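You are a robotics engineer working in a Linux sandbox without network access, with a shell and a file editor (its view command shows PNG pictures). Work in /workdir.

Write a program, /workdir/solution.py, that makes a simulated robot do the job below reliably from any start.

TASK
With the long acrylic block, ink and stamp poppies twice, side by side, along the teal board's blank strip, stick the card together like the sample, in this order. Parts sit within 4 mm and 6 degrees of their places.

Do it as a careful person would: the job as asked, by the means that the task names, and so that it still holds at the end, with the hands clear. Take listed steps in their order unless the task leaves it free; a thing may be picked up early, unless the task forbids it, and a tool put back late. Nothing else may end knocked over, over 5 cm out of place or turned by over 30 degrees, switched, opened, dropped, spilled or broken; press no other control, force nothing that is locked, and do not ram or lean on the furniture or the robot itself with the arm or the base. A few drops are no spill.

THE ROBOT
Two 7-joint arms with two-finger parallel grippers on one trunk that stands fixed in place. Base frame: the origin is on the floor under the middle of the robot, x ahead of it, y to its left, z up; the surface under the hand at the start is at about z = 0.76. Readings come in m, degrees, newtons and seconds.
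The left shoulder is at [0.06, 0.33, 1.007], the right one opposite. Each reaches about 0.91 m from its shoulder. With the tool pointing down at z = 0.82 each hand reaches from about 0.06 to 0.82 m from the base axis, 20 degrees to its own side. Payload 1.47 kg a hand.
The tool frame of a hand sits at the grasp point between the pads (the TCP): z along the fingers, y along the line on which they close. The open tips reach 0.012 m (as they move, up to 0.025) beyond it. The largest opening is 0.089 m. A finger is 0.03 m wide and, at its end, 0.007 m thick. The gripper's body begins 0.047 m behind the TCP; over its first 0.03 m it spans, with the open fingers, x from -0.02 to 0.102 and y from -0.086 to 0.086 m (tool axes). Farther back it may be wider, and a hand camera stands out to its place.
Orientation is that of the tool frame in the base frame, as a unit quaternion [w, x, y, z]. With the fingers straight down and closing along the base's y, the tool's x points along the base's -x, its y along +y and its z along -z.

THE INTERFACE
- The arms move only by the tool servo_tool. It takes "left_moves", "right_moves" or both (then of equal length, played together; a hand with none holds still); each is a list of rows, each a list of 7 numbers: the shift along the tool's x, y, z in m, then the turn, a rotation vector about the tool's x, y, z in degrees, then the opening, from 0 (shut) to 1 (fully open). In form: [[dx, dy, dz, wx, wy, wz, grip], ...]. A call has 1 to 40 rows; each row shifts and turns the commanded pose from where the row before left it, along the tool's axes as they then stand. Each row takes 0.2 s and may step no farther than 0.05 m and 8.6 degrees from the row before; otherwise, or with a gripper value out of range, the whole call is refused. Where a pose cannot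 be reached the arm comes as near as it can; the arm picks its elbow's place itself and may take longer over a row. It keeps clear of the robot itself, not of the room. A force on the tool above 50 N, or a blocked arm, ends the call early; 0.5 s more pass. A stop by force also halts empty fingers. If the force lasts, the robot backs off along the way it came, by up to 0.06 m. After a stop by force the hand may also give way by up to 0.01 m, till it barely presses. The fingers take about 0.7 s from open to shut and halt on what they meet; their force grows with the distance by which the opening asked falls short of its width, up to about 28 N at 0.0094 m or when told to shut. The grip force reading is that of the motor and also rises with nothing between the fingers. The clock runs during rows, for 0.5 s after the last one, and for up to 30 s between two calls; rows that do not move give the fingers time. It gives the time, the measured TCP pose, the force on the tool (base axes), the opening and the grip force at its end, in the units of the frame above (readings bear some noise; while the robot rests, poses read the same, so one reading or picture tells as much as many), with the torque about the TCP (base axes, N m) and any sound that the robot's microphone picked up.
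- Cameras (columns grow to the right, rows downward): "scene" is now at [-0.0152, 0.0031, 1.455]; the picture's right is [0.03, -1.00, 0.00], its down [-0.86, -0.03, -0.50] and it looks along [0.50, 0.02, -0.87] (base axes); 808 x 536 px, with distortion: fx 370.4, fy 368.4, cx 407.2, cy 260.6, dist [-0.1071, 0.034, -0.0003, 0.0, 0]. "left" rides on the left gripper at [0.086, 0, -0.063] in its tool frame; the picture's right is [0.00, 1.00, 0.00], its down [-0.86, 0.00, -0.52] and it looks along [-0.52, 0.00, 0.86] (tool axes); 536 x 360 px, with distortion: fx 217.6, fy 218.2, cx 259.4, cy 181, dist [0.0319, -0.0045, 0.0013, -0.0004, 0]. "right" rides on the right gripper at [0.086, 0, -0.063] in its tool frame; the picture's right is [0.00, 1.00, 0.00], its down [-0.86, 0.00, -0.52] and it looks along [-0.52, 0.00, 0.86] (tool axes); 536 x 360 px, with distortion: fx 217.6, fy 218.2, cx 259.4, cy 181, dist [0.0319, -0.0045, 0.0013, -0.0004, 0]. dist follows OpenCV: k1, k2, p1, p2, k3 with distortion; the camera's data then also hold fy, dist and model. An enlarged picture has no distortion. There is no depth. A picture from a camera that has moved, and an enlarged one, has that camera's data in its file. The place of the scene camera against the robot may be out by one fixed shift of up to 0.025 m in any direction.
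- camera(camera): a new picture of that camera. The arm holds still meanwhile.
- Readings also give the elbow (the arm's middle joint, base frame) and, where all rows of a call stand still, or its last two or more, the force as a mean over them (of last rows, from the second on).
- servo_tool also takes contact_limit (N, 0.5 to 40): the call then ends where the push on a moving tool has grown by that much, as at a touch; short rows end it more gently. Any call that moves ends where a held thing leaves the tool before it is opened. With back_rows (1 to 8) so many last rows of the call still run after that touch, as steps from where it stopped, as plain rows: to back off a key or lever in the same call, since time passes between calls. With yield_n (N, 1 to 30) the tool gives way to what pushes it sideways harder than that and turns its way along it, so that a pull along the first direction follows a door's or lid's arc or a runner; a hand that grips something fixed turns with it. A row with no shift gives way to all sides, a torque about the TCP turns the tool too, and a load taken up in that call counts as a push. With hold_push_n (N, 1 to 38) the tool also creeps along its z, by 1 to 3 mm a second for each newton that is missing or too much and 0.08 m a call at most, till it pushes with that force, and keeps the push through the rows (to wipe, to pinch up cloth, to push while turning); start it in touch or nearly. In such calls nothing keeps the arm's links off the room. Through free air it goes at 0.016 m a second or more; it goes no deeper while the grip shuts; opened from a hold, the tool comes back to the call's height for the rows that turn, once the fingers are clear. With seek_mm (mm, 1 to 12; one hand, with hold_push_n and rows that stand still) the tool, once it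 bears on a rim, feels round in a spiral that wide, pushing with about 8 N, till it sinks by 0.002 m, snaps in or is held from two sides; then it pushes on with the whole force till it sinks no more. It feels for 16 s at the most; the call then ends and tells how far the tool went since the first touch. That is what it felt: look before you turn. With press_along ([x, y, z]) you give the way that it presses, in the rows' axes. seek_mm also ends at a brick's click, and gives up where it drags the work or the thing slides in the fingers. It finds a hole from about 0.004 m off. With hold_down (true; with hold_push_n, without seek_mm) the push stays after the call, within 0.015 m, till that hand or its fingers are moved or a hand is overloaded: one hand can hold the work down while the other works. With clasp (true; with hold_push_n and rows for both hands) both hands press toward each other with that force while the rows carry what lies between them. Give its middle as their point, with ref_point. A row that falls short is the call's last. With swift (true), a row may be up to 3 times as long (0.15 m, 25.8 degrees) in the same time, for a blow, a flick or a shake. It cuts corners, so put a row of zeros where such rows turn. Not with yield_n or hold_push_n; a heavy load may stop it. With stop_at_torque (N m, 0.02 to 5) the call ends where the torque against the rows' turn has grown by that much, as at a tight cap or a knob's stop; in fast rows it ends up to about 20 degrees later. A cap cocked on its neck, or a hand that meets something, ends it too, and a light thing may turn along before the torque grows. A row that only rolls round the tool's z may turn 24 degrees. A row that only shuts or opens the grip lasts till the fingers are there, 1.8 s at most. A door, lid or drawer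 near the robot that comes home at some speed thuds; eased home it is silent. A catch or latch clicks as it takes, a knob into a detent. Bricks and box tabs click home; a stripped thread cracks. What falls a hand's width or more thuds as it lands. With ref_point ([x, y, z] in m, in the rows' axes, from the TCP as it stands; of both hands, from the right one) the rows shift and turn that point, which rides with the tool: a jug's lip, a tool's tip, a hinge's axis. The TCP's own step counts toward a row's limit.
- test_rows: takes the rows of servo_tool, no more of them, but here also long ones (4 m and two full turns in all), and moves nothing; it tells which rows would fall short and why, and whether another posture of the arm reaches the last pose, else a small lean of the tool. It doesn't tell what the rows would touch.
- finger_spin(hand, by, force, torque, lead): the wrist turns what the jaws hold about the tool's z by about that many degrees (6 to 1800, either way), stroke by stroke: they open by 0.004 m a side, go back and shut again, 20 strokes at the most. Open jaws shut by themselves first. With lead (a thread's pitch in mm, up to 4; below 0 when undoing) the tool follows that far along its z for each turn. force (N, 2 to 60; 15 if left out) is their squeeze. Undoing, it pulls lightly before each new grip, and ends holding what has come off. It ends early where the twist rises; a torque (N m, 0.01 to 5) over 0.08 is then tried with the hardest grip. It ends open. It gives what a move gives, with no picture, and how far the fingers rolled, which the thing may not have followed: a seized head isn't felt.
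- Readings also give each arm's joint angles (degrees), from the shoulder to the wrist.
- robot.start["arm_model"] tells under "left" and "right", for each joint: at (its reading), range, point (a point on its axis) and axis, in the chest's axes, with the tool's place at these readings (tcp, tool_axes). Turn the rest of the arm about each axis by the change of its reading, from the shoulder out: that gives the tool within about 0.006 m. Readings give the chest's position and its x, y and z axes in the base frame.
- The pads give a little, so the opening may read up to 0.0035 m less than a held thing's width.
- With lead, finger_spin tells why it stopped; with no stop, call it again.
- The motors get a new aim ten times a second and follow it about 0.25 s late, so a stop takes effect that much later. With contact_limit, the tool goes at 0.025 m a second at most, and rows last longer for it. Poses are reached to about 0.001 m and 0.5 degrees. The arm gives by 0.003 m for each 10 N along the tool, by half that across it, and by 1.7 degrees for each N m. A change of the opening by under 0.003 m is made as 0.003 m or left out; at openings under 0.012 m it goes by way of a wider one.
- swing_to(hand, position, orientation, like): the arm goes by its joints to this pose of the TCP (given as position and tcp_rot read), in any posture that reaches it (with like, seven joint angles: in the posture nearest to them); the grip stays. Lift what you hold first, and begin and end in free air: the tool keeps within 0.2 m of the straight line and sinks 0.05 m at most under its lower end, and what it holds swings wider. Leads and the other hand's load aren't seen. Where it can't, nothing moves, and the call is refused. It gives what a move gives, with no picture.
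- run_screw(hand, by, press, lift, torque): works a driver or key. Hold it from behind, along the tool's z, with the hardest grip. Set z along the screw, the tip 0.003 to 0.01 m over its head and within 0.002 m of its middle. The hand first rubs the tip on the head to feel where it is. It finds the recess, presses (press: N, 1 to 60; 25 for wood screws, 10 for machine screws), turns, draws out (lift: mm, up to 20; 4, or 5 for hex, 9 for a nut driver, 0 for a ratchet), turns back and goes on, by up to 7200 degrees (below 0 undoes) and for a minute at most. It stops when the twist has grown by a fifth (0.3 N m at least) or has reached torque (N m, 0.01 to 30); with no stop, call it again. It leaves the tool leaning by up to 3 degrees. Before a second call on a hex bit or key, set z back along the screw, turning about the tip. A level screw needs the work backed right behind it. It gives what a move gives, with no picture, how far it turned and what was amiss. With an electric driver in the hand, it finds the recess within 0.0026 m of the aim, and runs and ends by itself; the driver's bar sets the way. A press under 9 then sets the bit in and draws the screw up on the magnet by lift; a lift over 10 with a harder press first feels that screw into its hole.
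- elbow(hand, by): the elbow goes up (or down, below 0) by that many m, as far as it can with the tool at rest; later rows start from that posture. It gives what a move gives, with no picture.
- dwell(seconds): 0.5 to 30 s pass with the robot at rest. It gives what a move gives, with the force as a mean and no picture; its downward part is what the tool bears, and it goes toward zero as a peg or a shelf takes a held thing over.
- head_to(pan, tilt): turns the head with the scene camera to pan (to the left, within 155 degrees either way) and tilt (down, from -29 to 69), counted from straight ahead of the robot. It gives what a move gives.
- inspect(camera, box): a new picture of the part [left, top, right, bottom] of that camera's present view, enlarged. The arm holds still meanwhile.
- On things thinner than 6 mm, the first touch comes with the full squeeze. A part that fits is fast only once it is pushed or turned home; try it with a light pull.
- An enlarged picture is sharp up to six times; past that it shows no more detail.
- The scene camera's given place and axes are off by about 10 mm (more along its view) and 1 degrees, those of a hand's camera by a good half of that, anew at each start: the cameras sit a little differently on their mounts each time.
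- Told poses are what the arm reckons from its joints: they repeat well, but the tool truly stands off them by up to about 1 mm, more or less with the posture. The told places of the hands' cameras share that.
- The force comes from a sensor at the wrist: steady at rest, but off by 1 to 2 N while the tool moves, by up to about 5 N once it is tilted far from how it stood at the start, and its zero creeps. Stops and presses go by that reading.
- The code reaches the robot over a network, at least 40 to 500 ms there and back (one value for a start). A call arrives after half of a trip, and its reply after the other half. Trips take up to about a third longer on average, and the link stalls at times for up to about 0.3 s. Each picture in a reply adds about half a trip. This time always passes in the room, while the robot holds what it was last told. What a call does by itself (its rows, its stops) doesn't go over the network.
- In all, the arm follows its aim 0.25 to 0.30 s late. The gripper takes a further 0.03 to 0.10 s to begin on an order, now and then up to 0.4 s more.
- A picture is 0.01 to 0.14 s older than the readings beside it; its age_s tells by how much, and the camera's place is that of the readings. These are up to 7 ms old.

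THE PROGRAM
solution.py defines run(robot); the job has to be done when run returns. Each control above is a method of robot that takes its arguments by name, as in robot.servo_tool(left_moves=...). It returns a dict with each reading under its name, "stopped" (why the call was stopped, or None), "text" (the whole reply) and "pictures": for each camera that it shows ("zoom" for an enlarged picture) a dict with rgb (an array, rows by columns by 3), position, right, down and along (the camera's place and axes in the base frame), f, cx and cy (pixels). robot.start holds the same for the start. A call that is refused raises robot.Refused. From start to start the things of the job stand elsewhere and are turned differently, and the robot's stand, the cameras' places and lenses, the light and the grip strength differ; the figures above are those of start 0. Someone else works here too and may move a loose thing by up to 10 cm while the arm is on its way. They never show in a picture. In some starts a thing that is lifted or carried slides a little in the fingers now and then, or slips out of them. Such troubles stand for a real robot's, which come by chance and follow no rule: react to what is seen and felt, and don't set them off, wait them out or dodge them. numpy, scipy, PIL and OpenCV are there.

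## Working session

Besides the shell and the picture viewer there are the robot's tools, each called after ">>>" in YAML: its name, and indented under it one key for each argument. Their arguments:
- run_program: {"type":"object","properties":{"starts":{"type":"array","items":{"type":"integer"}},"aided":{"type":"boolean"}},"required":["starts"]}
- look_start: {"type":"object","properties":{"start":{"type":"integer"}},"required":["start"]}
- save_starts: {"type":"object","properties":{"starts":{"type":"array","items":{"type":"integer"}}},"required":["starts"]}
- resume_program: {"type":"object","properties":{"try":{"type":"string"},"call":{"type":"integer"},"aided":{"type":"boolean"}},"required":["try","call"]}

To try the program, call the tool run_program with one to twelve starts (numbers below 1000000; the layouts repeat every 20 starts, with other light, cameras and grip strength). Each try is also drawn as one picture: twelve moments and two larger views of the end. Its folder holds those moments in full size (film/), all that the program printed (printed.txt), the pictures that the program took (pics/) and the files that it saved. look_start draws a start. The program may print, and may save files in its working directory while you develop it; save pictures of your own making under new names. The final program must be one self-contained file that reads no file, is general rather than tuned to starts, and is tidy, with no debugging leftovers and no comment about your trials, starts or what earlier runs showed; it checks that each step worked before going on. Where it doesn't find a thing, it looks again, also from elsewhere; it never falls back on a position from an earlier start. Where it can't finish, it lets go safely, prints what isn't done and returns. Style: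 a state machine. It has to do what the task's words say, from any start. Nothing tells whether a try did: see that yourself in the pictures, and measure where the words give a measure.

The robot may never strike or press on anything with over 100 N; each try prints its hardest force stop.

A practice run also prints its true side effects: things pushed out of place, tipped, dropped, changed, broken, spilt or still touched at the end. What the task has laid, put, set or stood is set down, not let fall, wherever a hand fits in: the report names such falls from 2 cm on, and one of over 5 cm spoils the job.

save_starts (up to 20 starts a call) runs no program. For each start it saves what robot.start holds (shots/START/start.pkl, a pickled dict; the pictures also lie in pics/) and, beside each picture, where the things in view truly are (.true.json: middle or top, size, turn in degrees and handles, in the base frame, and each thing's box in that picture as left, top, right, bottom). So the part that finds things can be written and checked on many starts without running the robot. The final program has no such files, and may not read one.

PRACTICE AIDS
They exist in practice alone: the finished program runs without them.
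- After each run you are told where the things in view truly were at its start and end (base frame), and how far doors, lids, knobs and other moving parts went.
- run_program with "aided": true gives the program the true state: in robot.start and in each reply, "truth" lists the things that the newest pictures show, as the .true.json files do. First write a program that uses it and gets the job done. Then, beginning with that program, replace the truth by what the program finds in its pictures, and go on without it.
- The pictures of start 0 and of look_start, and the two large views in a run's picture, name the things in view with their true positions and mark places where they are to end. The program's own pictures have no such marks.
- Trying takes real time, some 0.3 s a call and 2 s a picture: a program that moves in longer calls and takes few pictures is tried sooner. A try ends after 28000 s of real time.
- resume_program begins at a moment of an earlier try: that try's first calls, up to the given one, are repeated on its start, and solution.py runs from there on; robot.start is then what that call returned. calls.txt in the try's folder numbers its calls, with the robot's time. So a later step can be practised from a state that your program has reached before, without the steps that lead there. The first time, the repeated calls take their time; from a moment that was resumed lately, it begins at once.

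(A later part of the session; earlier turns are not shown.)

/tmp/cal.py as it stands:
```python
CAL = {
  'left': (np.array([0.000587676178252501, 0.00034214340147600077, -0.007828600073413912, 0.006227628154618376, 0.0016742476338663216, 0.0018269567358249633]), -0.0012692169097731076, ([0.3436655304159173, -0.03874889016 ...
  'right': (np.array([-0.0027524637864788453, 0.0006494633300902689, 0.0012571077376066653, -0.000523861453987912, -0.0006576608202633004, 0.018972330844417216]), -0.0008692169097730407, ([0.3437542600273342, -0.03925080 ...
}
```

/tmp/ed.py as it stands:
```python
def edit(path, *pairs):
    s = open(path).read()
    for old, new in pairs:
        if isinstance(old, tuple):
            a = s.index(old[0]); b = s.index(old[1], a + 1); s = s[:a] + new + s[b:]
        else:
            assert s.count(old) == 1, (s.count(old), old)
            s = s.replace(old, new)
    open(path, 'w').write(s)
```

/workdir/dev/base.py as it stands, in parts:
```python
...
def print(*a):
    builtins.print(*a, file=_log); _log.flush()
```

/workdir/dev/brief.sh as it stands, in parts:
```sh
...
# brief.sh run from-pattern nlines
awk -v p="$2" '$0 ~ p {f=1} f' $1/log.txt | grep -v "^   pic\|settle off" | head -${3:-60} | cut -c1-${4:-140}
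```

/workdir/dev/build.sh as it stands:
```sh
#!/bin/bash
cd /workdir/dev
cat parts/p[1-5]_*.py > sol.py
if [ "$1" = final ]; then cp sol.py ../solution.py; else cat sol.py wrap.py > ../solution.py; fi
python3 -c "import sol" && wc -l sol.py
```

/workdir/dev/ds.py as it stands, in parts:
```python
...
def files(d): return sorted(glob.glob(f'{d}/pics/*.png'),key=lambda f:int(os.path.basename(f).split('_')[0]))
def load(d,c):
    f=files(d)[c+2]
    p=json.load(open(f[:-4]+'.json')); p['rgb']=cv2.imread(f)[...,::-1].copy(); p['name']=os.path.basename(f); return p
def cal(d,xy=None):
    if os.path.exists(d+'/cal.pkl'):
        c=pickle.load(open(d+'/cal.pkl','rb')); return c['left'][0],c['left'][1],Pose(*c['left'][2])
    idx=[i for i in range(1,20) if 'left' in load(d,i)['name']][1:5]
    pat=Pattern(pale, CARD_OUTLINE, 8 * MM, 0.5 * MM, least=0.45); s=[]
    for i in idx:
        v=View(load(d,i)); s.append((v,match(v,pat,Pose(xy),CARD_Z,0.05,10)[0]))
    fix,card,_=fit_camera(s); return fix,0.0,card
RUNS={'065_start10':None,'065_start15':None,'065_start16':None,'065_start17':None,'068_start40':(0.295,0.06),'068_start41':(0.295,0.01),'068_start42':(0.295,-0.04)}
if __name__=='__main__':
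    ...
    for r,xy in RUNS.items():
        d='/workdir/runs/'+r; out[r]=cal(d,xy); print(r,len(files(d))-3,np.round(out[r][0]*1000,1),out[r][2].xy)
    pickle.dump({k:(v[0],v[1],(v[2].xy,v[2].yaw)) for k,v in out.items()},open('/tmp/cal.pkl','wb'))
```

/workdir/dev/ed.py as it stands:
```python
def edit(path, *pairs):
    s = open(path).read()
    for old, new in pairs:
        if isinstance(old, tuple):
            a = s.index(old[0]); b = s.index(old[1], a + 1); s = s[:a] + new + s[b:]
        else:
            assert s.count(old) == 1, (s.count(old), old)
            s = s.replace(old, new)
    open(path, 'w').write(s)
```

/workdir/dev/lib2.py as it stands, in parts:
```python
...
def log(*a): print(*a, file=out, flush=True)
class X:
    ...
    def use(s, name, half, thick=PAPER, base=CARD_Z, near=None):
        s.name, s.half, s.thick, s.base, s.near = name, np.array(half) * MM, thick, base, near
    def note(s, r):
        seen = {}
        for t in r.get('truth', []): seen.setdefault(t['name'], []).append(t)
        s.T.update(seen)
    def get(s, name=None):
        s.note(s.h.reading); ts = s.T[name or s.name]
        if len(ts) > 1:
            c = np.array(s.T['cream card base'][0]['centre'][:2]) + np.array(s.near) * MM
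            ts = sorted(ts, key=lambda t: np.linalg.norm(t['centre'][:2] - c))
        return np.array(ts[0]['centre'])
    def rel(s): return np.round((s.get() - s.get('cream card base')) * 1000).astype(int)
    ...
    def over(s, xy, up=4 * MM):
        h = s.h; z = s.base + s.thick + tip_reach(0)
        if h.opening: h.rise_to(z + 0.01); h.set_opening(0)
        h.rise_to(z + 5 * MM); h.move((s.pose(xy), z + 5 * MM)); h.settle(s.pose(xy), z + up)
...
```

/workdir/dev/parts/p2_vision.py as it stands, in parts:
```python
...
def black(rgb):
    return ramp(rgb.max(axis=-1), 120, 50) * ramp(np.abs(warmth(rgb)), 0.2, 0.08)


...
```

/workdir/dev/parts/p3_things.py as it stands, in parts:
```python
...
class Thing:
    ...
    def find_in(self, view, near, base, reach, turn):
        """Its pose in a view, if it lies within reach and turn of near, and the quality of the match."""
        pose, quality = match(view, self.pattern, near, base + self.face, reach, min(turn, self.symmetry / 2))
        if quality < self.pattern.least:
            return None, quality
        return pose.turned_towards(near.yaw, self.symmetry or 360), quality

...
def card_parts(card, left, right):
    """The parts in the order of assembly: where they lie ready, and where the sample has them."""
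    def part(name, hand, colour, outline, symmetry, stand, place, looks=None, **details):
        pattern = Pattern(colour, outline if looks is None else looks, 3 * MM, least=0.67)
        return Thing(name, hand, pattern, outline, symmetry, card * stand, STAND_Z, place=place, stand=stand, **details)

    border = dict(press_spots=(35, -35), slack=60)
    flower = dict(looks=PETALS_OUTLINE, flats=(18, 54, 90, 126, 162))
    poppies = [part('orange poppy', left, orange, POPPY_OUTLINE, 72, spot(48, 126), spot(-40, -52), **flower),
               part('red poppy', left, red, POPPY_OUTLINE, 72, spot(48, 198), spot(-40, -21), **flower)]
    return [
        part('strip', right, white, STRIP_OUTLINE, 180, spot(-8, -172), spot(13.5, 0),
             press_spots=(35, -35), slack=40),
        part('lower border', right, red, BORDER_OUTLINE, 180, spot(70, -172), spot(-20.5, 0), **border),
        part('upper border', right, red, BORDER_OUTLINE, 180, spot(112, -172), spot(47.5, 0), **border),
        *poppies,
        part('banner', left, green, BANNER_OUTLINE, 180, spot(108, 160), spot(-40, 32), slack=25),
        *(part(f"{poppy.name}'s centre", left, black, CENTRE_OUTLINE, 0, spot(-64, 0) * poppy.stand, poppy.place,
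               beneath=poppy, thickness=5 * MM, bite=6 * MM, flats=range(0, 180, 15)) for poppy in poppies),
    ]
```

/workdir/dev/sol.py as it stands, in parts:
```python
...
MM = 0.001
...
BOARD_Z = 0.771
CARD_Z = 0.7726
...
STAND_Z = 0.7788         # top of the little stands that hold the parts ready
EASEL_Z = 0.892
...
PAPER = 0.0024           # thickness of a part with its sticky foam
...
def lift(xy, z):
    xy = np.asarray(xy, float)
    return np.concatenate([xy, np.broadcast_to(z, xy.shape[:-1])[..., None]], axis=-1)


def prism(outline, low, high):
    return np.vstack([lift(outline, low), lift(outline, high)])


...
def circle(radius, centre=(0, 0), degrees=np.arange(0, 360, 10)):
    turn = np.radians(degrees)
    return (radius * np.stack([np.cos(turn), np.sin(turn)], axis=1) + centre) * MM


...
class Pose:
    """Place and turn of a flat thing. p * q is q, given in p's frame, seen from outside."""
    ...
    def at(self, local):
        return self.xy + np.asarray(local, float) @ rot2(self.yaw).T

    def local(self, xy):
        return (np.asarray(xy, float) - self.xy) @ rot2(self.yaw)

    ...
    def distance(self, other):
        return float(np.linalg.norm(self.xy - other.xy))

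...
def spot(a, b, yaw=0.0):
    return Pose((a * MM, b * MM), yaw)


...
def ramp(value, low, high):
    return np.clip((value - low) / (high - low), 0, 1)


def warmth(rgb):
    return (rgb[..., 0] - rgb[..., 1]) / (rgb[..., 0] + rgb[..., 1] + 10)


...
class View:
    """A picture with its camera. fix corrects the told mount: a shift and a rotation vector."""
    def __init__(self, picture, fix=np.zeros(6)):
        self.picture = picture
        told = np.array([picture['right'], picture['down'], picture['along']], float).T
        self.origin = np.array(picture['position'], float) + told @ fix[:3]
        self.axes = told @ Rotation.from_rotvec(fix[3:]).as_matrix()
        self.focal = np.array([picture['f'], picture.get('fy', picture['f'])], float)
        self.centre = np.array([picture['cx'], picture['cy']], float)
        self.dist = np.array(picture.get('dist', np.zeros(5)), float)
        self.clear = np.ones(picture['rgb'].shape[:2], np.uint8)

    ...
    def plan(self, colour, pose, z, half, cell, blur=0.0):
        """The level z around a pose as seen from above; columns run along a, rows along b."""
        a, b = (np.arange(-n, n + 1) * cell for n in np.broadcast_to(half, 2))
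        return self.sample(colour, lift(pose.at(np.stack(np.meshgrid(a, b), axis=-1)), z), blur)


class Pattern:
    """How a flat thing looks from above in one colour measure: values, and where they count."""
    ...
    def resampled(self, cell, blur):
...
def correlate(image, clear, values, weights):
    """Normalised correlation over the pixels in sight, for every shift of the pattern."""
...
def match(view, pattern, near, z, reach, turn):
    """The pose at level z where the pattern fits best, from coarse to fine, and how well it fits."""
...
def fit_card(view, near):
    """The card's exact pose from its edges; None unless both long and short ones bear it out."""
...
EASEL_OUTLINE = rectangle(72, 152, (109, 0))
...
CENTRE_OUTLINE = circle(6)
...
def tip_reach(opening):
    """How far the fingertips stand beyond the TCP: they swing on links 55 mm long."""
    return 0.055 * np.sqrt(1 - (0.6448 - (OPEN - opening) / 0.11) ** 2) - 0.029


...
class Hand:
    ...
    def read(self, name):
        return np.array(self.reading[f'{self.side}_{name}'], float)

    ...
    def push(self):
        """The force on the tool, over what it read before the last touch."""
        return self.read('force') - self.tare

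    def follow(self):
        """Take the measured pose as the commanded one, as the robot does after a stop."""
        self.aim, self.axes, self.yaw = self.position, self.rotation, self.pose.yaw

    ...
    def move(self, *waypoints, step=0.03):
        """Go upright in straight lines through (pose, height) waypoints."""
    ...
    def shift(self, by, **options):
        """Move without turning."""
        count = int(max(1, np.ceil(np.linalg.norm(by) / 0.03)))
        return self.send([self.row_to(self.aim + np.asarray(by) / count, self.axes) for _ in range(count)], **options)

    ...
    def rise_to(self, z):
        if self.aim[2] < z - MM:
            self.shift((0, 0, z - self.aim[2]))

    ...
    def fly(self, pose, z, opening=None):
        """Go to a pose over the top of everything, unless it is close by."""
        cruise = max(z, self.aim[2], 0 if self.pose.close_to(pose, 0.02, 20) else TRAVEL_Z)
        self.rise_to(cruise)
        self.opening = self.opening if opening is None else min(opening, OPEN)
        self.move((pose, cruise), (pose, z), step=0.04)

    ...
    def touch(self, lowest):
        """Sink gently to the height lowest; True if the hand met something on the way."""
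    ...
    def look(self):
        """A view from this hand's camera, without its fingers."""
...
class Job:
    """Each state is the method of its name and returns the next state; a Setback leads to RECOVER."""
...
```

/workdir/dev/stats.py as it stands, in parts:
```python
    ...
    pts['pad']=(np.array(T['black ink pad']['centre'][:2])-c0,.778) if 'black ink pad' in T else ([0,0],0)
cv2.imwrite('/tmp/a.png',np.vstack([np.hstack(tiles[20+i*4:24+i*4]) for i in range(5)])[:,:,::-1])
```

```bash
cd /workdir/dev; cat > cds.py <<'E'
from ds import *
CAL=pickle.load(open('/tmp/cal.pkl','rb'))
def view_of(run,c,gap):
    p=load('/workdir/runs/'+run,c); fix,level,card=CAL[run]
    p['position']=np.subtract(p['position'],(0,0,level)); v=View(p,fix if 'left' in p['name'] else np.zeros(6))
    if 'left' in p['name']:
        r,d,a=(np.array(p[k]) for k in ('right','down','along')); x=-0.857*d-0.515*a; z=-0.515*d+0.857*a; R=np.array([x,r,z]).T
        pos=p['position']-R@(0.086,0,-0.063); tip=tip_reach(gap)
        finger=np.array([(x,y,z) for half,thick,z in ((0.014,0.009,tip),(0.018,0.016,tip-0.03),(0.02,0.03,-0.06)) for x in (-half,half) for y in (gap/2,gap/2+thick)])
        for s in (1,-1): v.hide(pos+(finger*(1,s,1))@R.T)
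    return v,Pose(*card)
SO,SR,LO,LR=(-16,126),(-16,198),(-40,-52),(-40,-21)
def items():
    out=[]
    for run in CAL:
        d='/workdir/runs/'+run
        if run=='068_start42':
            out+=[(run,109,SO,.024,[SR]),(run,149,SR,.024,[])]+[(run,c,LO,.024*(c!=115),[]) for c in (112,115,116,117,120,122,123,129,132,135,140,143,146)]+[(run,c,LR,.024,[LO]) for c in range(152,158)]
            continue
        if os.path.exists(d+'/log.txt'):
            t=open(d+'/log.txt').read(); n=int(re.findall(r'pic (\d+)',t[:t.index('FINISH')])[-1])
        else: n=len(files(d))-3
        out+=[(run,n-15,SO,.024,[SR]),(run,n-12,LO,.024,[]),(run,n-9,LO,0,[]),(run,n-7,SR,.024,[]),(run,n-4,LR,.024,[LO]),(run,n-1,LR,0,[LO])]
    return out
def evaluate(pats,show=None):
    tiles=[];res=[]
    for run,c,ab,gap,hide in items():
        v,card=view_of(run,c,gap); base=STAND_Z if ab in (SO,SR) else CARD_Z+PAPER
        for h in hide: v.hide(prism((card*spot(*h)).at(CENTRE_OUTLINE),CARD_Z+PAPER if h==LO else STAND_Z,(CARD_Z+PAPER if h==LO else STAND_Z)+.005))
        near=card*spot(*ab); line=[]; poses=[]
        for pat in pats:
            pose,q=match(v,pat,near,base+PAPER,0.03,0); poses.append(pose)
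            w=View(v.picture); w.origin,w.axes,w.clear=v.origin,v.axes,v.clear.copy()
            true=match(v,pat,near,base+PAPER,0.005,0)[0]
            w.hide(prism(true.at(1.6*CENTRE_OUTLINE),base,base+.005)); w.hide(prism(card.at(EASEL_OUTLINE),BOARD_Z,EASEL_Z))
            for o in (SO,SR): w.hide(prism((card*spot(*o)).at(1.3*CENTRE_OUTLINE),STAND_Z,STAND_Z+.005)) if base<STAND_Z and ab==LO and o==SR else None
            bad,qb=match(w,pat,near,base+PAPER,0.13,0)
            line.append((*((card.local(pose.xy)-near.local(near.xy)-spot(*ab).xy)*1000),q,qb,*(card.local(bad.xy)*1000)))
        res.append(line)
        if show: print(run[-7:],c,ab,' | '.join('%5.1f %5.1f q %.2f bad %.2f (%4.0f,%4.0f)'%l for l in line))
        pose=poses[-1]
        tiles.append(np.vstack([np.dstack([v.plan(lambda r,k=k:r[...,k],pose,base+PAPER,32,0.4*MM)[0] for k in (2,1,0)])]+[np.dstack([v.plan(p.colour,pose,base+PAPER,32,0.4*MM)[0]*255]*3) for p in pats]))
    while len(tiles)%19: tiles.append(tiles[0]*0)
    cv2.imwrite('/tmp/a.png',np.clip(np.vstack([np.hstack(tiles[i:i+19]) for i in range(0,len(tiles),19)]),0,255).astype(np.uint8))
    return np.array(res)
E
cat > /tmp/t2.py <<'E'
import sys; sys.path.insert(0,'/workdir/dev')
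from cds import *
def B(rgb): return ramp(np.abs(warmth(rgb)),0.22,0.08)*(0.5+0.5*ramp(rgb.max(axis=-1),120,50))
evaluate([Pattern(black,CENTRE_OUTLINE,3*MM),Pattern(B,CENTRE_OUTLINE,3*MM)],True)
E
python3 /tmp/t2.py
```

```text
start10 104 (-16, 126)   0.3   0.3 q 0.86 bad 0.49 (  42, 119) |   0.6   0.3 q 0.88 bad 0.81 (  50, 193)
start10 107 (-40, -52)   0.3  -0.2 q 0.81 bad 0.54 ( -34, -59) |   0.4  -0.3 q 0.86 bad 0.57 ( -34, -40)
start10 110 (-40, -52)   0.6  -0.6 q 0.82 bad 0.51 (  11,  -1) |   0.6  -0.9 q 0.86 bad 0.66 ( -49, -38)
start10 112 (-16, 198)   0.2   0.3 q 0.86 bad 0.47 (  41, 192) |   0.2   0.6 q 0.90 bad 0.70 ( -17, 126)
start10 115 (-40, -21)  -0.0  -1.1 q 0.78 bad 0.45 (  14,  -2) |  -0.0  -1.3 q 0.83 bad 0.60 ( -49, -38)
start10 118 (-40, -21)   0.2  -0.9 q 0.80 bad 0.60 (  64,-125) |   0.2  -1.1 q 0.84 bad 0.63 ( -49,  -7)
start15 106 (-16, 126)   2.4  -0.0 q 0.83 bad 0.39 ( -11, 199) |   2.4  -0.0 q 0.86 bad 0.79 (  52, 192)
start15 109 (-40, -52)   0.3  -0.6 q 0.82 bad 0.47 (  66,-154) |   0.3  -0.8 q 0.87 bad 0.55 ( -50, -69)
start15 112 (-40, -52)  -0.0  -1.3 q 0.81 bad 0.32 (  68,  22) |  -0.0  -1.3 q 0.85 bad 0.72 ( -31, -48)
start15 114 (-16, 198)   2.7   0.4 q 0.83 bad 0.49 (  99, 143) |   3.0   0.4 q 0.87 bad 0.74 ( -14, 126)
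start15 117 (-40, -21)   0.6  -1.2 q 0.79 bad 0.62 (  66,-123) |   0.6  -1.5 q 0.83 bad 0.69 (  66,-123)
start15 120 (-40, -21)   0.6  -2.1 q 0.77 bad 0.60 (  65,-126) |   0.6  -2.1 q 0.81 bad 0.61 (  66,-125)
start16 114 (-16, 126)   0.0   0.6 q 0.81 bad 0.56 (  41, 119) |   0.3   0.6 q 0.84 bad 0.77 (  50, 193)
start16 117 (-40, -52)  -0.0  -0.3 q 0.81 bad 0.62 ( -33, -46) |  -0.3  -0.3 q 0.84 bad 0.55 ( -49, -39)
start16 120 (-40, -52)  -0.0  -0.3 q 0.78 bad 0.52 ( -34, -59) |  -0.0  -0.3 q 0.83 bad 0.72 ( -34, -42)
start16 122 (-16, 198)  -0.9   0.8 q 0.85 bad 0.51 ( -83, 107) |  -0.9   0.8 q 0.89 bad 0.71 ( -19, 127)
start16 125 (-40, -21)  -0.9  -1.2 q 0.77 bad 0.35 (  67, -36) |  -0.9  -1.2 q 0.83 bad 0.57 ( -49, -38)
start16 128 (-40, -21)  -0.7  -1.2 q 0.76 bad 0.76 (  63,-125) |  -0.7  -1.2 q 0.81 bad 0.80 ( -33, -14)
start17 107 (-16, 126)  -2.4   0.3 q 0.83 bad 0.40 ( -20, 200) |  -2.2   0.3 q 0.88 bad 0.78 (  47, 193)
start17 110 (-40, -52)  -0.2  -0.3 q 0.83 bad 0.47 (  21,  12) |  -0.2  -0.6 q 0.86 bad 0.57 ( -49, -68)
start17 113 (-40, -52)  -0.4  -0.6 q 0.83 bad 0.49 (  12,  33) |  -0.6  -0.6 q 0.87 bad 0.65 ( -49, -38)
start17 115 (-16, 198)  -1.9   0.6 q 0.85 bad 0.62 ( -87, 100) |  -1.9   0.6 q 0.89 bad 0.66 ( -19, 126)
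start17 118 (-40, -21)  -0.9   0.4 q 0.80 bad 0.46 (  10,   1) |  -0.9   0.3 q 0.84 bad 0.61 ( -49, -38)
start17 121 (-40, -21)  -0.2   0.3 q 0.80 bad 0.68 (  64,-125) |  -0.2   0.0 q 0.84 bad 0.74 ( -32, -15)
start40 104 (-16, 126)  -1.5  -0.6 q 0.81 bad 0.45 ( -17, 187) |  -1.5  -0.7 q 0.85 bad 0.64 (  39, 120)
start40 107 (-40, -52)  -0.7  -0.6 q 0.78 bad 0.61 (  63,-127) |  -0.7  -0.6 q 0.83 bad 0.66 (  64,-126)
start40 110 (-40, -52)  -0.5  -0.8 q 0.76 bad 0.46 (  62,-127) |  -0.6  -0.9 q 0.82 bad 0.60 ( -50, -39)
start40 112 (-16, 198)  -2.4  -0.6 q 0.82 bad 0.49 (  93, 143) |  -2.4  -0.6 q 0.87 bad 0.70 ( -19, 126)
start40 115 (-40, -21)  -1.3  -2.7 q 0.76 bad 0.51 ( -60,  44) |  -1.3  -2.7 q 0.80 bad 0.62 ( -50, -68)
start40 118 (-40, -21)  -1.5  -2.4 q 0.73 bad 0.56 (  68,  56) |  -1.5  -2.4 q 0.80 bad 0.64 ( -51,  -8)
start41 103 (-16, 126)  -0.2   0.0 q 0.80 bad 0.42 (  13,  64) |  -0.2   0.0 q 0.85 bad 0.59 ( -39,  64)
start41 106 (-40, -52)  -1.1  -1.1 q 0.83 bad 0.44 (  25, -13) |  -1.1  -1.2 q 0.88 bad 0.58 ( -49, -68)
start41 109 (-40, -52)  -1.3  -1.1 q 0.82 bad 0.50 (  13,  -2) |  -1.3  -1.1 q 0.86 bad 0.65 ( -49, -39)
start41 111 (-16, 198)  -0.0  -0.3 q 0.81 bad 0.47 (  40, 125) |  -0.0  -0.3 q 0.87 bad 0.64 (  41, 125)
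start41 114 (-40, -21)   0.9  -0.6 q 0.81 bad 0.47 (  14,  -2) |   0.9  -0.9 q 0.83 bad 0.62 ( -49, -39)
start41 117 (-40, -21)   0.8   0.0 q 0.82 bad 0.55 (  21,  56) |   0.7  -0.3 q 0.84 bad 0.63 ( -49,  -8)
start42 109 (-16, 126)   0.6  -1.1 q 0.77 bad 0.54 (  40, 119) |   0.9  -1.3 q 0.83 bad 0.69 ( -16, 187)
start42 149 (-16, 198)   1.5  -0.3 q 0.80 bad 0.47 (  35, 127) |   1.5  -0.3 q 0.85 bad 0.68 ( -16, 127)
start42 112 (-40, -52)   3.2  -0.3 q 0.69 bad 0.79 (  65,-127) |   3.2  -0.3 q 0.75 bad 0.79 (  65,-126)
start42 115 (-40, -52)   3.3  -0.0 q 0.68 bad 0.71 (  10,  -2) |   3.0  -0.3 q 0.76 bad 0.60 (  10,  -2)
start42 116 (-40, -52)   3.4  -0.0 q 0.67 bad 0.61 (  64,-127) |   3.2  -0.3 q 0.75 bad 0.67 (  65,-127)
start42 117 (-40, -52)   3.2   2.4 q 0.44 bad 0.60 (  12,  -1) |   8.7  14.2 q 0.54 bad 0.53 ( -31, -38)
start42 120 (-40, -52)   3.0   1.1 q 0.60 bad 0.50 (  13,   1) |   3.3   1.1 q 0.77 bad 0.53 ( -36,  63)
start42 122 (-40, -52)   3.9   1.1 q 0.55 bad 0.57 (  31,  28) |   3.4   1.1 q 0.68 bad 0.51 ( -56, -56)
start42 123 (-40, -52)   3.2  -1.5 q 0.51 bad 0.68 (  20,  33) |   3.0  -1.0 q 0.54 bad 0.54 ( -31,-171)
start42 129 (-40, -52)   3.4  -0.6 q 0.69 bad 0.60 (  27,  24) |   3.3  -0.4 q 0.73 bad 0.72 ( -32, -13)
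start42 132 (-40, -52)   3.6   1.3 q 0.71 bad 0.48 (  59,  50) |   3.6   1.1 q 0.75 bad 0.63 ( -45,  -6)
start42 135 (-40, -52)   5.1   1.1 q 0.45 bad 0.50 (  10,  21) |   2.9   0.1 q 0.52 bad 0.56 ( -32, -37)
start42 140 (-40, -52)   2.7   0.2 q 0.63 bad 0.56 (  30, -24) |   2.7   0.2 q 0.66 bad 0.60 ( -49,  62)
start42 143 (-40, -52)   3.9   1.1 q 0.57 bad 0.60 (  27, -10) |   3.3   0.9 q 0.71 bad 0.66 ( -38,  62)
start42 146 (-40, -52)   3.6   1.1 q 0.58 bad 0.54 (  60, -27) |   3.0   1.1 q 0.69 bad 0.55 (  60, -27)
start42 152 (-40, -21)   3.4  -1.2 q 0.67 bad 0.57 ( -31,-116) |   3.3  -1.5 q 0.70 bad 0.61 ( -23,-114)
start42 153 (-40, -21)   3.5  -0.8 q 0.53 bad 0.61 ( -58,  46) |   3.0  -1.3 q 0.58 bad 0.65 (  67,-126)
start42 154 (-40, -21) -18.2  22.2 q 0.56 bad 0.56 ( -58,   1) |   9.2 -15.9 q 0.55 bad 0.61 ( -32, -35)
start42 155 (-40, -21)   4.2  -0.9 q 0.66 bad 0.63 ( -57,  44) |   3.6  -1.2 q 0.66 bad 0.64 ( -10,  61)
start42 156 (-40, -21)   3.1  -3.9 q 0.45 bad 0.64 (  23,  15) |   9.0 -15.7 q 0.52 bad 0.62 ( -32, -35)
start42 157 (-40, -21)   3.3   0.2 q 0.60 bad 0.46 (  61, -48) |   2.8   0.3 q 0.68 bad 0.60 ( -39,  64)
```

View /tmp/a.png

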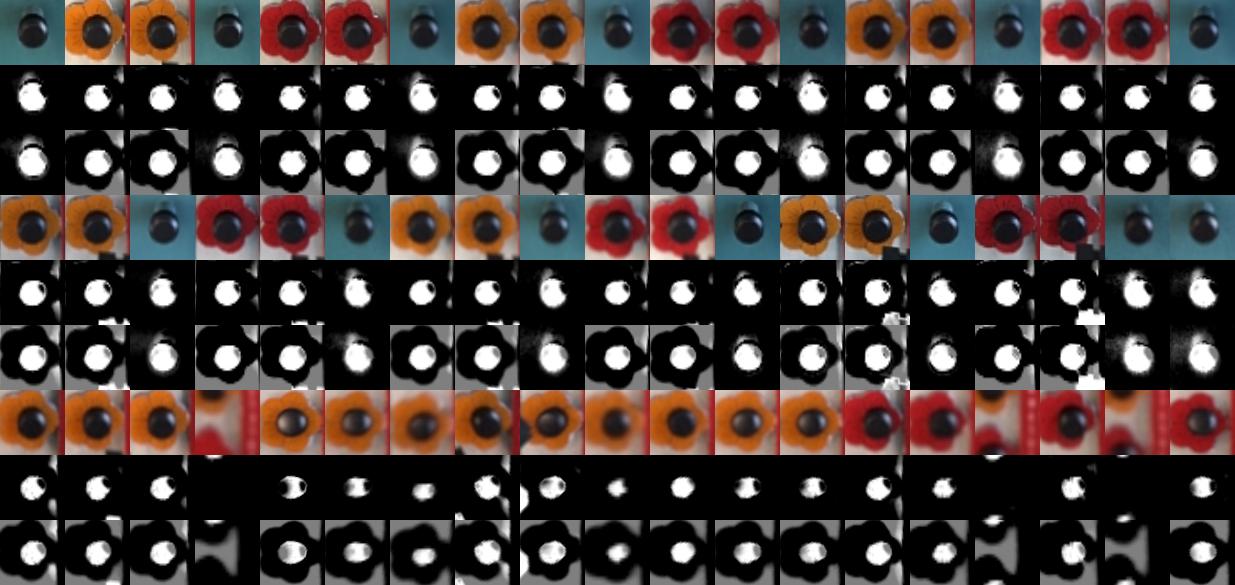

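```bash
cd /workdir/dev; cat > /tmp/t3.py <<'E'
import sys; sys.path.insert(0,'/workdir/dev')
from cds import *
def B(rgb): return ramp(np.abs(warmth(rgb)),0.22,0.08)*(0.5+0.5*ramp(rgb.max(axis=-1),120,50))
def C(rgb): return ramp(rgb.max(axis=-1),170,40)
def D(rgb): return ramp(rgb.max(axis=-1),170,40)*ramp(np.ptp(rgb,axis=-1),90,15)
pats=[Pattern(f,CENTRE_OUTLINE,3*MM) for f in (black,B,C,D)]
def patch(v,pose,z):
    return np.dstack([v.plan(lambda r,k=k:r[...,k],pose,z,30,0.5*MM)[0] for k in range(3)]), v.plan(black,pose,z,30,0.5*MM)[1]
pos=[];neg=[]
for run,c,ab,gap,hide in items():
    v,card=view_of(run,c,gap); base=STAND_Z if ab in (SO,SR) else CARD_Z+PAPER
    for h in hide: v.hide(prism((card*spot(*h)).at(CENTRE_OUTLINE),CARD_Z+PAPER if h==LO else STAND_Z,(CARD_Z+PAPER if h==LO else STAND_Z)+.005))
    true=match(v,pats[3],card*spot(*ab),base+PAPER,0.005,0)[0]; pos.append((*patch(v,true,base+PAPER),(run,c),v.origin[2]))
    v.hide(prism(true.at(1.8*CENTRE_OUTLINE),base,base+.005)); v.hide(prism(card.at(EASEL_OUTLINE),BOARD_Z,EASEL_Z))
    if ab==LO: v.hide(prism((card*spot(*SR)).at(1.5*CENTRE_OUTLINE),STAND_Z,STAND_Z+.005))
    seen=[]
    for pat in pats*2:
        bad,q=match(v,pat,true,base+PAPER,0.13,0)
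        neg.append((*patch(v,bad,base+PAPER),(run,c,np.round(card.local(bad.xy)*1000)),v.origin[2])); v.hide(lift(bad.at(0.9*CENTRE_OUTLINE),base+PAPER))
pickle.dump((pos,neg),open('/tmp/patches.pkl','wb')); print(len(pos),len(neg))
E
python3 /tmp/t3.py
cat > /tmp/t4.py <<'E'
import sys; sys.path.insert(0,'/workdir/dev')
from cds import *
pos,neg=pickle.load(open('/tmp/patches.pkl','rb'))
def score(f,r=6,band=3,show=False):
    pat=Pattern(f,circle(r),band*MM); half,(val,w)=pat.resampled(0.5*MM,0.5*MM)
    def q(p):
        n=half[0]+5; s=slice(30-n,31+n); return correlate(cv2.GaussianBlur(np.float32(f(p[0])),(0,0),0.8)[s,s].copy(),p[1][s,s].copy(),val,w).max()
    P=np.array([q(p) for p in pos]); N=np.array([q(p) for p in neg])
    if show:
        print('pos',np.round(np.sort(P)[:12],2),'med',np.median(P).round(2)); print('neg',[(round(float(N[i]),2),*neg[i][2][1:]) for i in np.argsort(-N)[:8]])
    return np.sort(P)[:10].mean()-np.sort(N)[-15:].mean()
def fam(x):
    return lambda rgb: ramp(rgb.max(axis=-1),x[0],x[1])*ramp(np.ptp(rgb,axis=-1),x[2],x[3])*ramp(warmth(rgb),-x[4],-x[5])
if __name__=='__main__':
    print('A',score(black,show=True))
    x=np.array([170,40,90,15,0.25,0.1,6,3.]); best=score(fam(x),*x[6:]); rng=np.random.default_rng(0)
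    for it in range(500):
        y=x+rng.normal(size=8)*[20,10,15,8,0.04,0.03,0.2,0.4]*(rng.random(8)<0.4)
        if y[0]<y[1]+20 or y[2]<y[3]+10 or y[4]<y[5]+0.04 or y[6]+y[7]>12 or y[7]<1.5: continue
        s=score(fam(y),*y[6:])
        if s>best: x,best=y,s
    print(np.round(x,2),best); score(fam(x),*x[6:],show=True)
E
python3 /tmp/t4.py
```

```text
57 456
pos [0.43 0.43 0.44 0.46 0.49 0.51 0.55 0.56 0.56 0.58 0.6  0.6 ] med 0.76
neg [(0.8, 112, array([  65., -127.])), (0.78, 128, array([  63., -125.])), (0.71, 117, array([-58.,  33.])), (0.71, 115, array([10., -2.])), (0.7, 123, array([20., 33.])), (0.69, 121, array([  64., -125.])), (0.68, 122, array([-90., 101.])), (0.67, 156, array([24., 15.]))]
A -0.17757565
[ 1.7873e+02 -6.0300e+00  8.5740e+01 -1.1695e+02  2.6000e-01  1.0000e-02
  5.2300e+00  4.5800e+00] 0.22712845
pos [0.74 0.76 0.76 0.78 0.79 0.79 0.79 0.79 0.79 0.79 0.79 0.79] med 0.8
neg [(0.66, 146, array([-84.,  50.])), (0.64, 146, array([-84.,  62.])), (0.58, 115, array([-104.,   98.])), (0.57, 122, array([-90., 101.])), (0.56, 122, array([-80., 113.])), (0.56, 146, array([-88.,  60.])), (0.54, 115, array([-87., 100.])), (0.53, 112, array([  65., -127.]))]
```

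```bash
cd /workdir/dev; cat > /tmp/t5.py <<'E'
import sys; sys.path.insert(0,'/tmp')
from t4 import *
def mk(k,hi=180,ch=85,w=0.26):
    return lambda rgb: k*ramp(rgb.max(axis=-1),hi,0)*ramp(np.ptp(rgb,axis=-1),ch,0)*ramp(warmth(rgb),-w,0)
for k in (0.42,0.5,0.6,1):
    for r,b in ((5.2,4.5),(5.5,4.5),(6,4)):
        print(k,r,b,round(score(mk(k),r,b),3))
f=mk(0.5)
for name,g in (('plain',(1,1,1)),('dim',(.7,.7,.7)),('bright',(1.35,1.35,1.35)),('warm',(1.1,1,.88)),('cold',(.9,1,1.12))):
    print(name); score(lambda rgb:f(np.minimum(rgb*np.float32(g),255)),5.3,4.5,show=True)
E
python3 /tmp/t5.py | cut -c1-220
```

```text
0.42 5.2 4.5 0.221
0.42 5.5 4.5 0.209
0.42 6 4 0.152
0.5 5.2 4.5 0.214
0.5 5.5 4.5 0.211
0.5 6 4 0.156
0.6 5.2 4.5 0.2
0.6 5.5 4.5 0.206
0.6 6 4 0.155
1 5.2 4.5 0.152
1 5.5 4.5 0.171
1 6 4 0.133
plain
pos [0.78 0.79 0.79 0.81 0.81 0.82 0.82 0.82 0.82 0.82 0.82 0.82] med 0.83
neg [(0.7, 146, array([-84.,  50.])), (0.67, 146, array([-84.,  62.])), (0.61, 122, array([-80., 113.])), (0.61, 122, array([-90., 101.])), (0.61, 115, array([-104.,   98.])), (0.59, 146, array([-88.,  60.])), (0.58, 115
dim
pos [0.74 0.75 0.77 0.78 0.79 0.79 0.79 0.8  0.8  0.8  0.81 0.81] med 0.84
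neg [(0.67, 146, array([-84.,  50.])), (0.65, 146, array([-84.,  62.])), (0.64, 107, array([-33., -60.])), (0.62, 122, array([-80., 113.])), (0.61, 129, array([-32., -12.])), (0.61, 112, array([  65., -127.])), (0.61, 12
bright
pos [0.69 0.72 0.72 0.72 0.73 0.74 0.75 0.77 0.78 0.79 0.79 0.79] med 0.82
neg [(0.71, 146, array([-84.,  50.])), (0.67, 146, array([-84.,  62.])), (0.61, 115, array([-104.,   98.])), (0.61, 146, array([-88.,  60.])), (0.61, 115, array([-87., 100.])), (0.6, 115, array([-95.,  99.])), (0.56, 122
warm
pos [0.75 0.77 0.78 0.78 0.78 0.79 0.79 0.79 0.8  0.8  0.81 0.81] med 0.85
neg [(0.71, 146, array([-84.,  50.])), (0.68, 146, array([-84.,  62.])), (0.62, 128, array([  63., -125.])), (0.61, 115, array([-104.,   98.])), (0.61, 157, array([ 60., -38.])), (0.6, 146, array([-88.,  60.])), (0.6, 11
cold
pos [0.68 0.68 0.7  0.71 0.72 0.72 0.72 0.74 0.74 0.75 0.75 0.76] med 0.78
neg [(0.68, 146, array([-84.,  50.])), (0.66, 146, array([-84.,  62.])), (0.64, 129, array([-32., -12.])), (0.59, 115, array([-87., 100.])), (0.58, 146, array([-88.,  60.])), (0.58, 115, array([-104.,   98.])), (0.56, 12
```

```bash
cd /workdir/dev; cp -r parts parts_v68; cd parts; PYTHONPATH=.. python3 - <<'E'
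from ed import edit
edit('p2_vision.py',("""    return ramp(rgb.max(axis=-1), 120, 50) * ramp(np.abs(warmth(rgb)), 0.2, 0.08)
""","""    \"\"\"Graded, so that neither a highlight nor the blur of a bright neighbour eats much of it.\"\"\"
    return ramp(rgb.max(axis=-1), 180, 0) * ramp(np.ptp(rgb, axis=-1), 85, 0) * ramp(warmth(rgb), -0.26, 0) / 2
"""))
edit('p3_things.py',("""        if quality < self.pattern.least:
            return None, quality
""","""        expected = pose.distance(near) < 4 * MM          # there a weaker match will do
        if quality < self.pattern.least - 0.1 * expected:
            return None, quality
"""),
("looks=None, **details):","looks=None, band=3, **details):"),
("looks is None else looks, 3 * MM, least=0.67)","looks is None else looks, band * MM, least=0.67)"),
("""               beneath=poppy, thickness=5 * MM, bite=6 * MM, flats=range(0, 180, 15)) for poppy in poppies),""",
 """               beneath=poppy, **dome) for poppy in poppies),"""),
("""    poppies = [part('orange""","""    dome = dict(looks=circle(5.3), band=4.5, thickness=5 * MM, bite=6 * MM, flats=range(0, 180, 15))
    poppies = [part('orange"""))
E
cd ..; ./build.sh final; cat > /tmp/t2.py <<'E'
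import sys; sys.path.insert(0,'/workdir/dev')
from cds import *
def A(rgb): return ramp(rgb.max(axis=-1), 120, 50) * ramp(np.abs(warmth(rgb)), 0.2, 0.08)
r=evaluate([Pattern(A,CENTRE_OUTLINE,3*MM),Pattern(black,circle(5.3),4.5*MM)])
st=np.array([i[2] in (SO,SR) for i in items()])
d=r[:,1,:2]-r[:,0,:2]; ok=np.abs(d).max(axis=1)<3
print('shift stand',d[st].mean(0).round(2),d[st].std(0).round(2),'low',d[~st&ok].mean(0).round(2),d[~st&ok].std(0).round(2))
print(np.sort(r[:,1,2])[:8].round(2),np.sort(r[:,1,3])[-8:].round(2), np.abs(r[:,1,:2]).max())
E
python3 /tmp/t2.py; cat lib2.py mkexp.sh; grep -n "FINISH\|FINAL" -A1 ../runs/065_start15/log.txt | cut -c1-100; grep -B3 "see acrylic block.* q 0.4" ../runs/065_start15/log.txt | cut -c1-140
```

```text
1369 sol.py
shift stand [-0.15  0.11] [0.09 0.14] low [-0.35  0.07] [0.47 0.72]
[0.78 0.79 0.79 0.81 0.82 0.82 0.82 0.82] [0.56 0.57 0.57 0.58 0.58 0.6  0.6  0.63] 3.600000000000034

out = open('exp.txt', 'w')
def log(*a): print(*a, file=out, flush=True)
class X:
    def __init__(s, robot, side, name, half, thick=PAPER, base=CARD_Z, near=None):
        s.robot = robot; s.job = Job(robot); s.h = h = getattr(s.job, side)
        h.fix, h.level, card = CAL[side]; h.card = Pose(*card); h.yaw = 90 * h.sign; h.follow()
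        s.T = {}; s.note(robot.camera(camera=side)); s.use(name, half, thick, base, near)
        s.card0 = s.T['cream card base'][0]['centre'][:2]; s.off = h.card.xy - s.card0
    def use(s, name, half, thick=PAPER, base=CARD_Z, near=None):
        s.name, s.half, s.thick, s.base, s.near = name, np.array(half) * MM, thick, base, near
    def note(s, r):
        seen = {}
        for t in r.get('truth', []): seen.setdefault(t['name'], []).append(t)
        s.T.update(seen)
    def get(s, name=None):
        s.note(s.h.reading); ts = s.T[name or s.name]
        if len(ts) > 1:
            c = np.array(s.T['cream card base'][0]['centre'][:2]) + np.array(s.near) * MM
            ts = sorted(ts, key=lambda t: np.linalg.norm(t['centre'][:2] - c))
        return np.array(ts[0]['centre'])
    def rel(s): return np.round((s.get() - s.get('cream card base')) * 1000).astype(int)
    def pose(s, xy): return Pose(xy, 90 * s.h.sign)
    def over(s, xy, up=4 * MM):
        h = s.h; z = s.base + s.thick + tip_reach(0)
        if h.opening: h.rise_to(z + 0.01); h.set_opening(0)
        h.rise_to(z + 5 * MM); h.move((s.pose(xy), z + 5 * MM)); h.settle(s.pose(xy), z + up)
    def card(s):
        c = s.get('cream card base'); t = s.T['cream card base'][0]
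        return f"card {np.round((c[:2] - s.card0) * 1000).astype(int)} z{c[2]*1000:.0f} t{t.get('tilt'):.0f}"
    def test(s, d, most=2.5, axis=0):
        """side push along d (+1/-1) of axis; returns (bonded, text)"""
        h = s.h; e = np.eye(2)[axis] * d; p0 = s.rel()
        s.over(s.get()[:2] + s.off - e * (s.half[axis] + (8, 15)[axis] * MM + 2.5 * MM))
        if h.touch(s.base + 0.8 * MM + tip_reach(0)): log('  landed')
        h.shift(lift(e * 1.0 * MM, 0)); F = []
        for k in range(22):
            h.shift(lift(e * 0.5 * MM, 0)); F.append(round(float(-h.push[:2] @ e), 1))
            moved = (s.rel() - p0)[:2] @ e
            if F[-1] > most or moved >= 3: break
        h.shift(lift(-e * 3 * MM, 0)); h.shift((0, 0, 8 * MM))
        ok = moved < 3
        return ok, f"{'BOND' if ok else 'FREE'} n{len(F)} {F[-4:]} max {max(F)} moved {moved:.0f} {s.card()}"
    def press(s, force, seconds=1.0, at=(0, 0), wipe=0):
        h = s.h; s.over(s.get()[:2] + s.off + np.array(at) * MM); p0 = s.rel(); z0 = s.get()[2]
        h.touch(s.base + s.thick + tip_reach(0) - 3 * MM); peak = []; send = h.send
        def s2(rows, **k):
            r = send(rows, **k); peak.append(round(float(h.push[2]), 1)); return r
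        h.send = s2; h.press(force, seconds, rest=0.6 * MM if wipe else 0); del h.send
        if wipe: h.move((Pose(h.aim[:2] + (0, wipe * MM), h.yaw), h.aim[2]), step=1.1 * MM)
        text = f'F{max(peak)}'
        for k in range(6):
            h.shift((0, 0, 4 * MM))
            if s.get()[2] - z0 < 1.9 * MM: break
            text += f" CLING(card {s.get('cream card base')[2]*1000:.0f})"
            h.shift((0, 0, -4.4 * MM)); h.move((Pose(h.aim[:2] + (0, (-1) ** k * 3 * MM), h.yaw), h.aim[2]), step=1.1 * MM)
        m = s.rel() - p0
        return text + (f' slid {m}' if np.abs(m).max() > 1 else '')
    def fine(s, d, axis=0, most=6.0, step=0.15):
        h = s.h; e = np.eye(2)[axis] * d; p0 = s.rel()
        s.over(s.get()[:2] + s.off - e * (s.half[axis] + (8, 15)[axis] * MM + 2.0 * MM))
        if h.touch(s.base + 0.8 * MM + tip_reach(0)): log('  landed')
        h.shift(lift(e * 1.0 * MM, 0)); F = []
        for k in range(45):
            h.shift(lift(e * step * MM, 0)); F.append(round(float(-h.push[:2] @ e), 1))
            moved = (s.rel() - p0)[:2] @ e
            if F[-1] > most or moved >= 2 + (max(F) < 0.8): break
        fz = round(float(h.push[2]), 1)
        h.shift(lift(-e * 3 * MM, 0)); h.shift((0, 0, 8 * MM))
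        k = next((i for i, f in enumerate(F) if f > 0.4), len(F))
        return f"from {k}: {F[k:]} fz {fz} moved {moved:.0f} {s.card()}"
    def swift(s, d, axis=1):
        h = s.h; e = np.eye(2)[axis] * d; p0 = s.rel()
        s.over(s.get()[:2] + s.off - e * (s.half[axis] + (8, 15)[axis] * MM + 2.5 * MM))
        if h.touch(s.base + 0.8 * MM + tip_reach(0)): log('  landed')
        q = h.position
        stop = h.send([h.row_to(h.aim + lift(0.6 * MM * e, 0), h.axes) for _ in range(15)], contact_limit=2.5)
        t = f"stop {stop} went {np.linalg.norm(h.position - q) * 1000:.1f} F {np.round(h.push, 1)} moved {s.rel() - p0} {s.card()} {(h.reading['stopped'] or '')[:90]}"
        h.shift(lift(-e * 3 * MM, 0)); h.shift((0, 0, 8 * MM))
        return t
    def goto(s, p, ax, n=None, **k):
        h = s.h; rv = (h.axes.inv() * ax).as_rotvec(); a0, p0 = h.axes, h.aim
        n = n or int(max(1, np.ceil(np.degrees(np.linalg.norm(rv)) / 6), np.ceil(np.linalg.norm(p - p0) / 0.03)))
        return h.send([h.row_to(p0 + (p - p0) * i / n, a0 * Rotation.from_rotvec(rv * i / n)) for i in range(1, n + 1)], **k)
    def series(s, label, lean, n, rng, depth=1.3, at=(0, 0)):
        h = s.h; T = tip_reach(0); top = s.base + s.thick
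        ax = downward(90 * h.sign) * Rotation.from_euler('xy', lean, degrees=True)
        e = np.array([-15 * MM * np.sign(lean[1]), 4 * MM * np.sign(lean[0]), T])
        if ax.apply(e * (1, -1, 1))[2] < ax.apply(e)[2]: e = e * (1, -1, 1)
        def target(): return np.r_[s.get()[:2] + s.off + np.array(at) * MM, top] - ax.apply(e)
        h.rise_to(0.815); p = target(); s.goto(np.r_[p[:2], 0.815], ax); s.goto(p + (0, 0, 4 * MM), ax)
        h.touch(p[2] - 3 * MM); dz = h.position[2] - p[2]; F = round(float(h.push[2]), 1); h.shift((0, 0, 4 * MM))
        p0, z0, clings, Fs = s.rel(), top - s.thick / 2, [], []
        for k in range(n):
            p = target() + np.r_[rng.uniform(-1, 1, 2) * MM, dz]
            rows = [h.row_to(p + (0, 0, d * MM), ax) for d in (4, 4, 2, 1, 0.3, -0.3, -0.8, -depth, -depth, -depth)]
            if k < 2: h.tare = h.read('force'); h.send(rows); Fs.append(np.round(h.push, 1).tolist()); rows = []
            h.send(rows + [h.row_to(p + (0, 0, d * MM), ax) for d in (0, 2, 3.5)])
            for j in range(5):
                if s.get()[2] - z0 < 1.7 * MM: break
                clings.append(k); s.goto(p - (0, 0, 0.5 * MM), ax, 3); s.goto(h.aim + (0, (-1) ** j * 3 * MM, 0), ax, 3); s.goto(h.aim + (0, 0, 4 * MM), ax)
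        log(label, s.name[:12], lean, f'dz {dz*1000:.1f} F', Fs, 'clings', clings, 'moved', s.rel() - p0, s.card())
    def gentle(s, d, axis=1, aside=0.0, limit=0.8):
        h = s.h; e = np.eye(2)[axis] * d; p0 = s.rel()
        s.over(s.get()[:2] + s.off + np.eye(2)[1 - axis] * aside * MM - e * (s.half[axis] + (6, 15)[axis] * MM + 2.0 * MM))
        if h.touch(s.base + 1.2 * MM + tip_reach(0)): log('  landed')
        F = []
        for k in range(24):
            h.shift(lift(e * 0.3 * MM, 0)); F.append(round(float(-h.push[:2] @ e), 1))
            moved = (s.rel() - p0)[:2] @ e
            if F[-1] > limit or moved >= 3: break
        h.shift(lift(-e * 3 * MM, 0)); h.shift((0, 0, 8 * MM))
        return f"{'BOND' if F[-1] > limit else 'FREE'} n{len(F)} max {max(F)} moved {moved:.0f} rel {s.rel()}"
    def dab(s, at=(0, 0), force=7.0, lean=8.0):
        h = s.h; s.over(s.get()[:2] + s.off + np.array(at) * MM + (TIPS_EDGE * (lean > 0), 0), 6 * MM); z0 = s.get()[2]
        if lean: h.lean((0, -lean, 0))
        ok = h.dab(force); cling = s.get()[2] - z0 > 1.9 * MM
        for k in range(5):
            if s.get()[2] - z0 < 1.9 * MM: break
            h.shift((0, 0, -5.8 * MM)); h.shift((0, (-1) ** k * 3 * MM, 0)); h.shift((0, 0, 5.8 * MM))
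        return f"dab {at} {force} lean {lean} {'' if ok else 'MISS'} {'CLING' if cling else ''}"
#!/bin/bash
# mkexp.sh runs/NNN_startK exp.py
cd /workdir
cat dev/parts/p[1-5]_*.py > dev/sol.py
python3 - "$1" > /tmp/cal.py <<'PY'
import pickle,sys,numpy as np
c=pickle.load(open(sys.argv[1]+'/cal.pkl','rb'))
print('CAL = {')
for k,(f,l,card) in c.items(): print(f'  {k!r}: (np.array({f.tolist()}), {float(l)}, ({card[0].tolist()}, {card[1]})),')
print('}')
PY
cat dev/sol.py /tmp/cal.py "$2" > solution.py
656:FINISH  call 571 t 658.2 cpu 47
657-   pic 122 call 575
658:FINAL card [0.294, 0.06, 0.772] -90.0 | blastr 2,0,1,z2 | redbor -0,-1,1,z2 | redbor 2,-1,1,z2 |
659-   settle off [0.4, -0.2, 0.4] yaw -0.1 n 581 j7 -29.1
   see acrylic block (536.9,-311.8,-65.1) q 0.76 near (537.3,-312.0,-65.1) base 760.0 card (239.7,-372.9,-65.4)
   see acrylic block (539.7,-310.7,-64.1) q 0.52 near (537.3,-312.0,-65.1) base 771.0 card (242.5,-371.8,-64.4)
   see acrylic block (542.5,-309.6,-64.1) q 0.52 near (537.3,-312.0,-65.1) base 771.0 card (245.3,-370.7,-64.4)
   see acrylic block (540.1,-310.9,-64.2) q 0.47 near (537.3,-312.0,-65.1) base 772.6 card (242.9,-371.9,-64.5)
   see acrylic block (543.2,-309.6,-64.2) q 0.48 near (537.3,-312.0,-65.1) base 772.6 card (246.0,-370.7,-64.5)
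   see acrylic block None q 0.41 near (537.3,-312.0,-65.1) base 775.0
   see acrylic block None q 0.42 near (537.3,-312.0,-65.1) base 775.0
```

```bash
cd /workdir/dev; cat lib2.py - > exp30.py <<'E'
class Y(X):
    def __init__(s, robot, side):
        s.robot = robot; s.job = Job(robot); s.h = h = getattr(s.job, side)
        h.fix, h.level, card = CAL[side]; h.card = Pose(*card); h.yaw = 90 * h.sign; h.follow()
        h.fly(h.card * spot(-30, 0, 90 * h.sign), 0.86, 0)
        s.T = {}; s.note(robot.camera(camera=side)); s.card0 = s.T['cream card base'][0]['centre'][:2]
        v = h.look(); h.card = fit_card(v, h.card) or h.card; s.off = h.card.xy - s.card0; log('off', s.off)
    def gentle(s, d, axis=1, aside=0.0, limit=0.8, step=0.3):
        h = s.h; e = np.eye(2)[axis] * d; h.rise_to(0.83); h.move((s.pose(h.card.xy + (-0.03, 0)), 0.83)); h.look(); s.note(s.robot.camera(camera=h.side)); p0 = s.rel()
        s.over(s.get()[:2] + s.off + np.eye(2)[1 - axis] * aside * MM - e * (s.half[axis] + (6, 15)[axis] * MM + 2.5 * MM))
        if h.touch(s.base + 1.2 * MM + tip_reach(0)): log('  landed')
        F = []
        for k in range(int(9 / step)):
            h.shift(lift(e * step * MM, 0)); F.append(round(float(-h.push[:2] @ e), 1))
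            moved = (s.rel() - p0)[:2] @ e
            if F[-1] > limit or moved >= 3: break
        h.shift(lift(-e * 3 * MM, 0)); h.shift((0, 0, 8 * MM))
        return f"{s.name[:9]} {s.near} {'BOND' if F[-1] > limit else 'FREE'} n{len(F)} {F[-5:]} max {max(F)} moved {moved:.0f} rel {s.rel()} {s.card()}"
def run(robot):
    x = Y(robot, 'left')
    low = lambda: x.use('red dotted border', (5, 70), near=(-20.5, 0))
    low(); log(x.gentle(-1, 1, -3))
    x.use('blank strip', (28.5, 70)); log(x.gentle(-1, 1))
    x.use('red dotted border', (5, 70), near=(47.5, 0)); log(x.gentle(-1, 1, 1))
    x.use('green banner', (10, 32)); log(x.gentle(1, 0))
    x.use('red paper poppy', (13, 13)); log(x.gentle(1, 0))
    x.use('orange paper poppy', (13, 13)); log(x.gentle(1, 0))
    for b in (-21, -52):
        x.use('black poppy centre', (6, 6), 5 * MM, CARD_Z + PAPER, (-40, b)); log(x.gentle(1, 0))
    low(); log(x.gentle(-1, 1, -3))
    log(x.gentle(-1, 1, -3, limit=8, step=0.2))
E
./mkexp.sh runs/065_start15 dev/exp30.py
```

```text
(no output)
```

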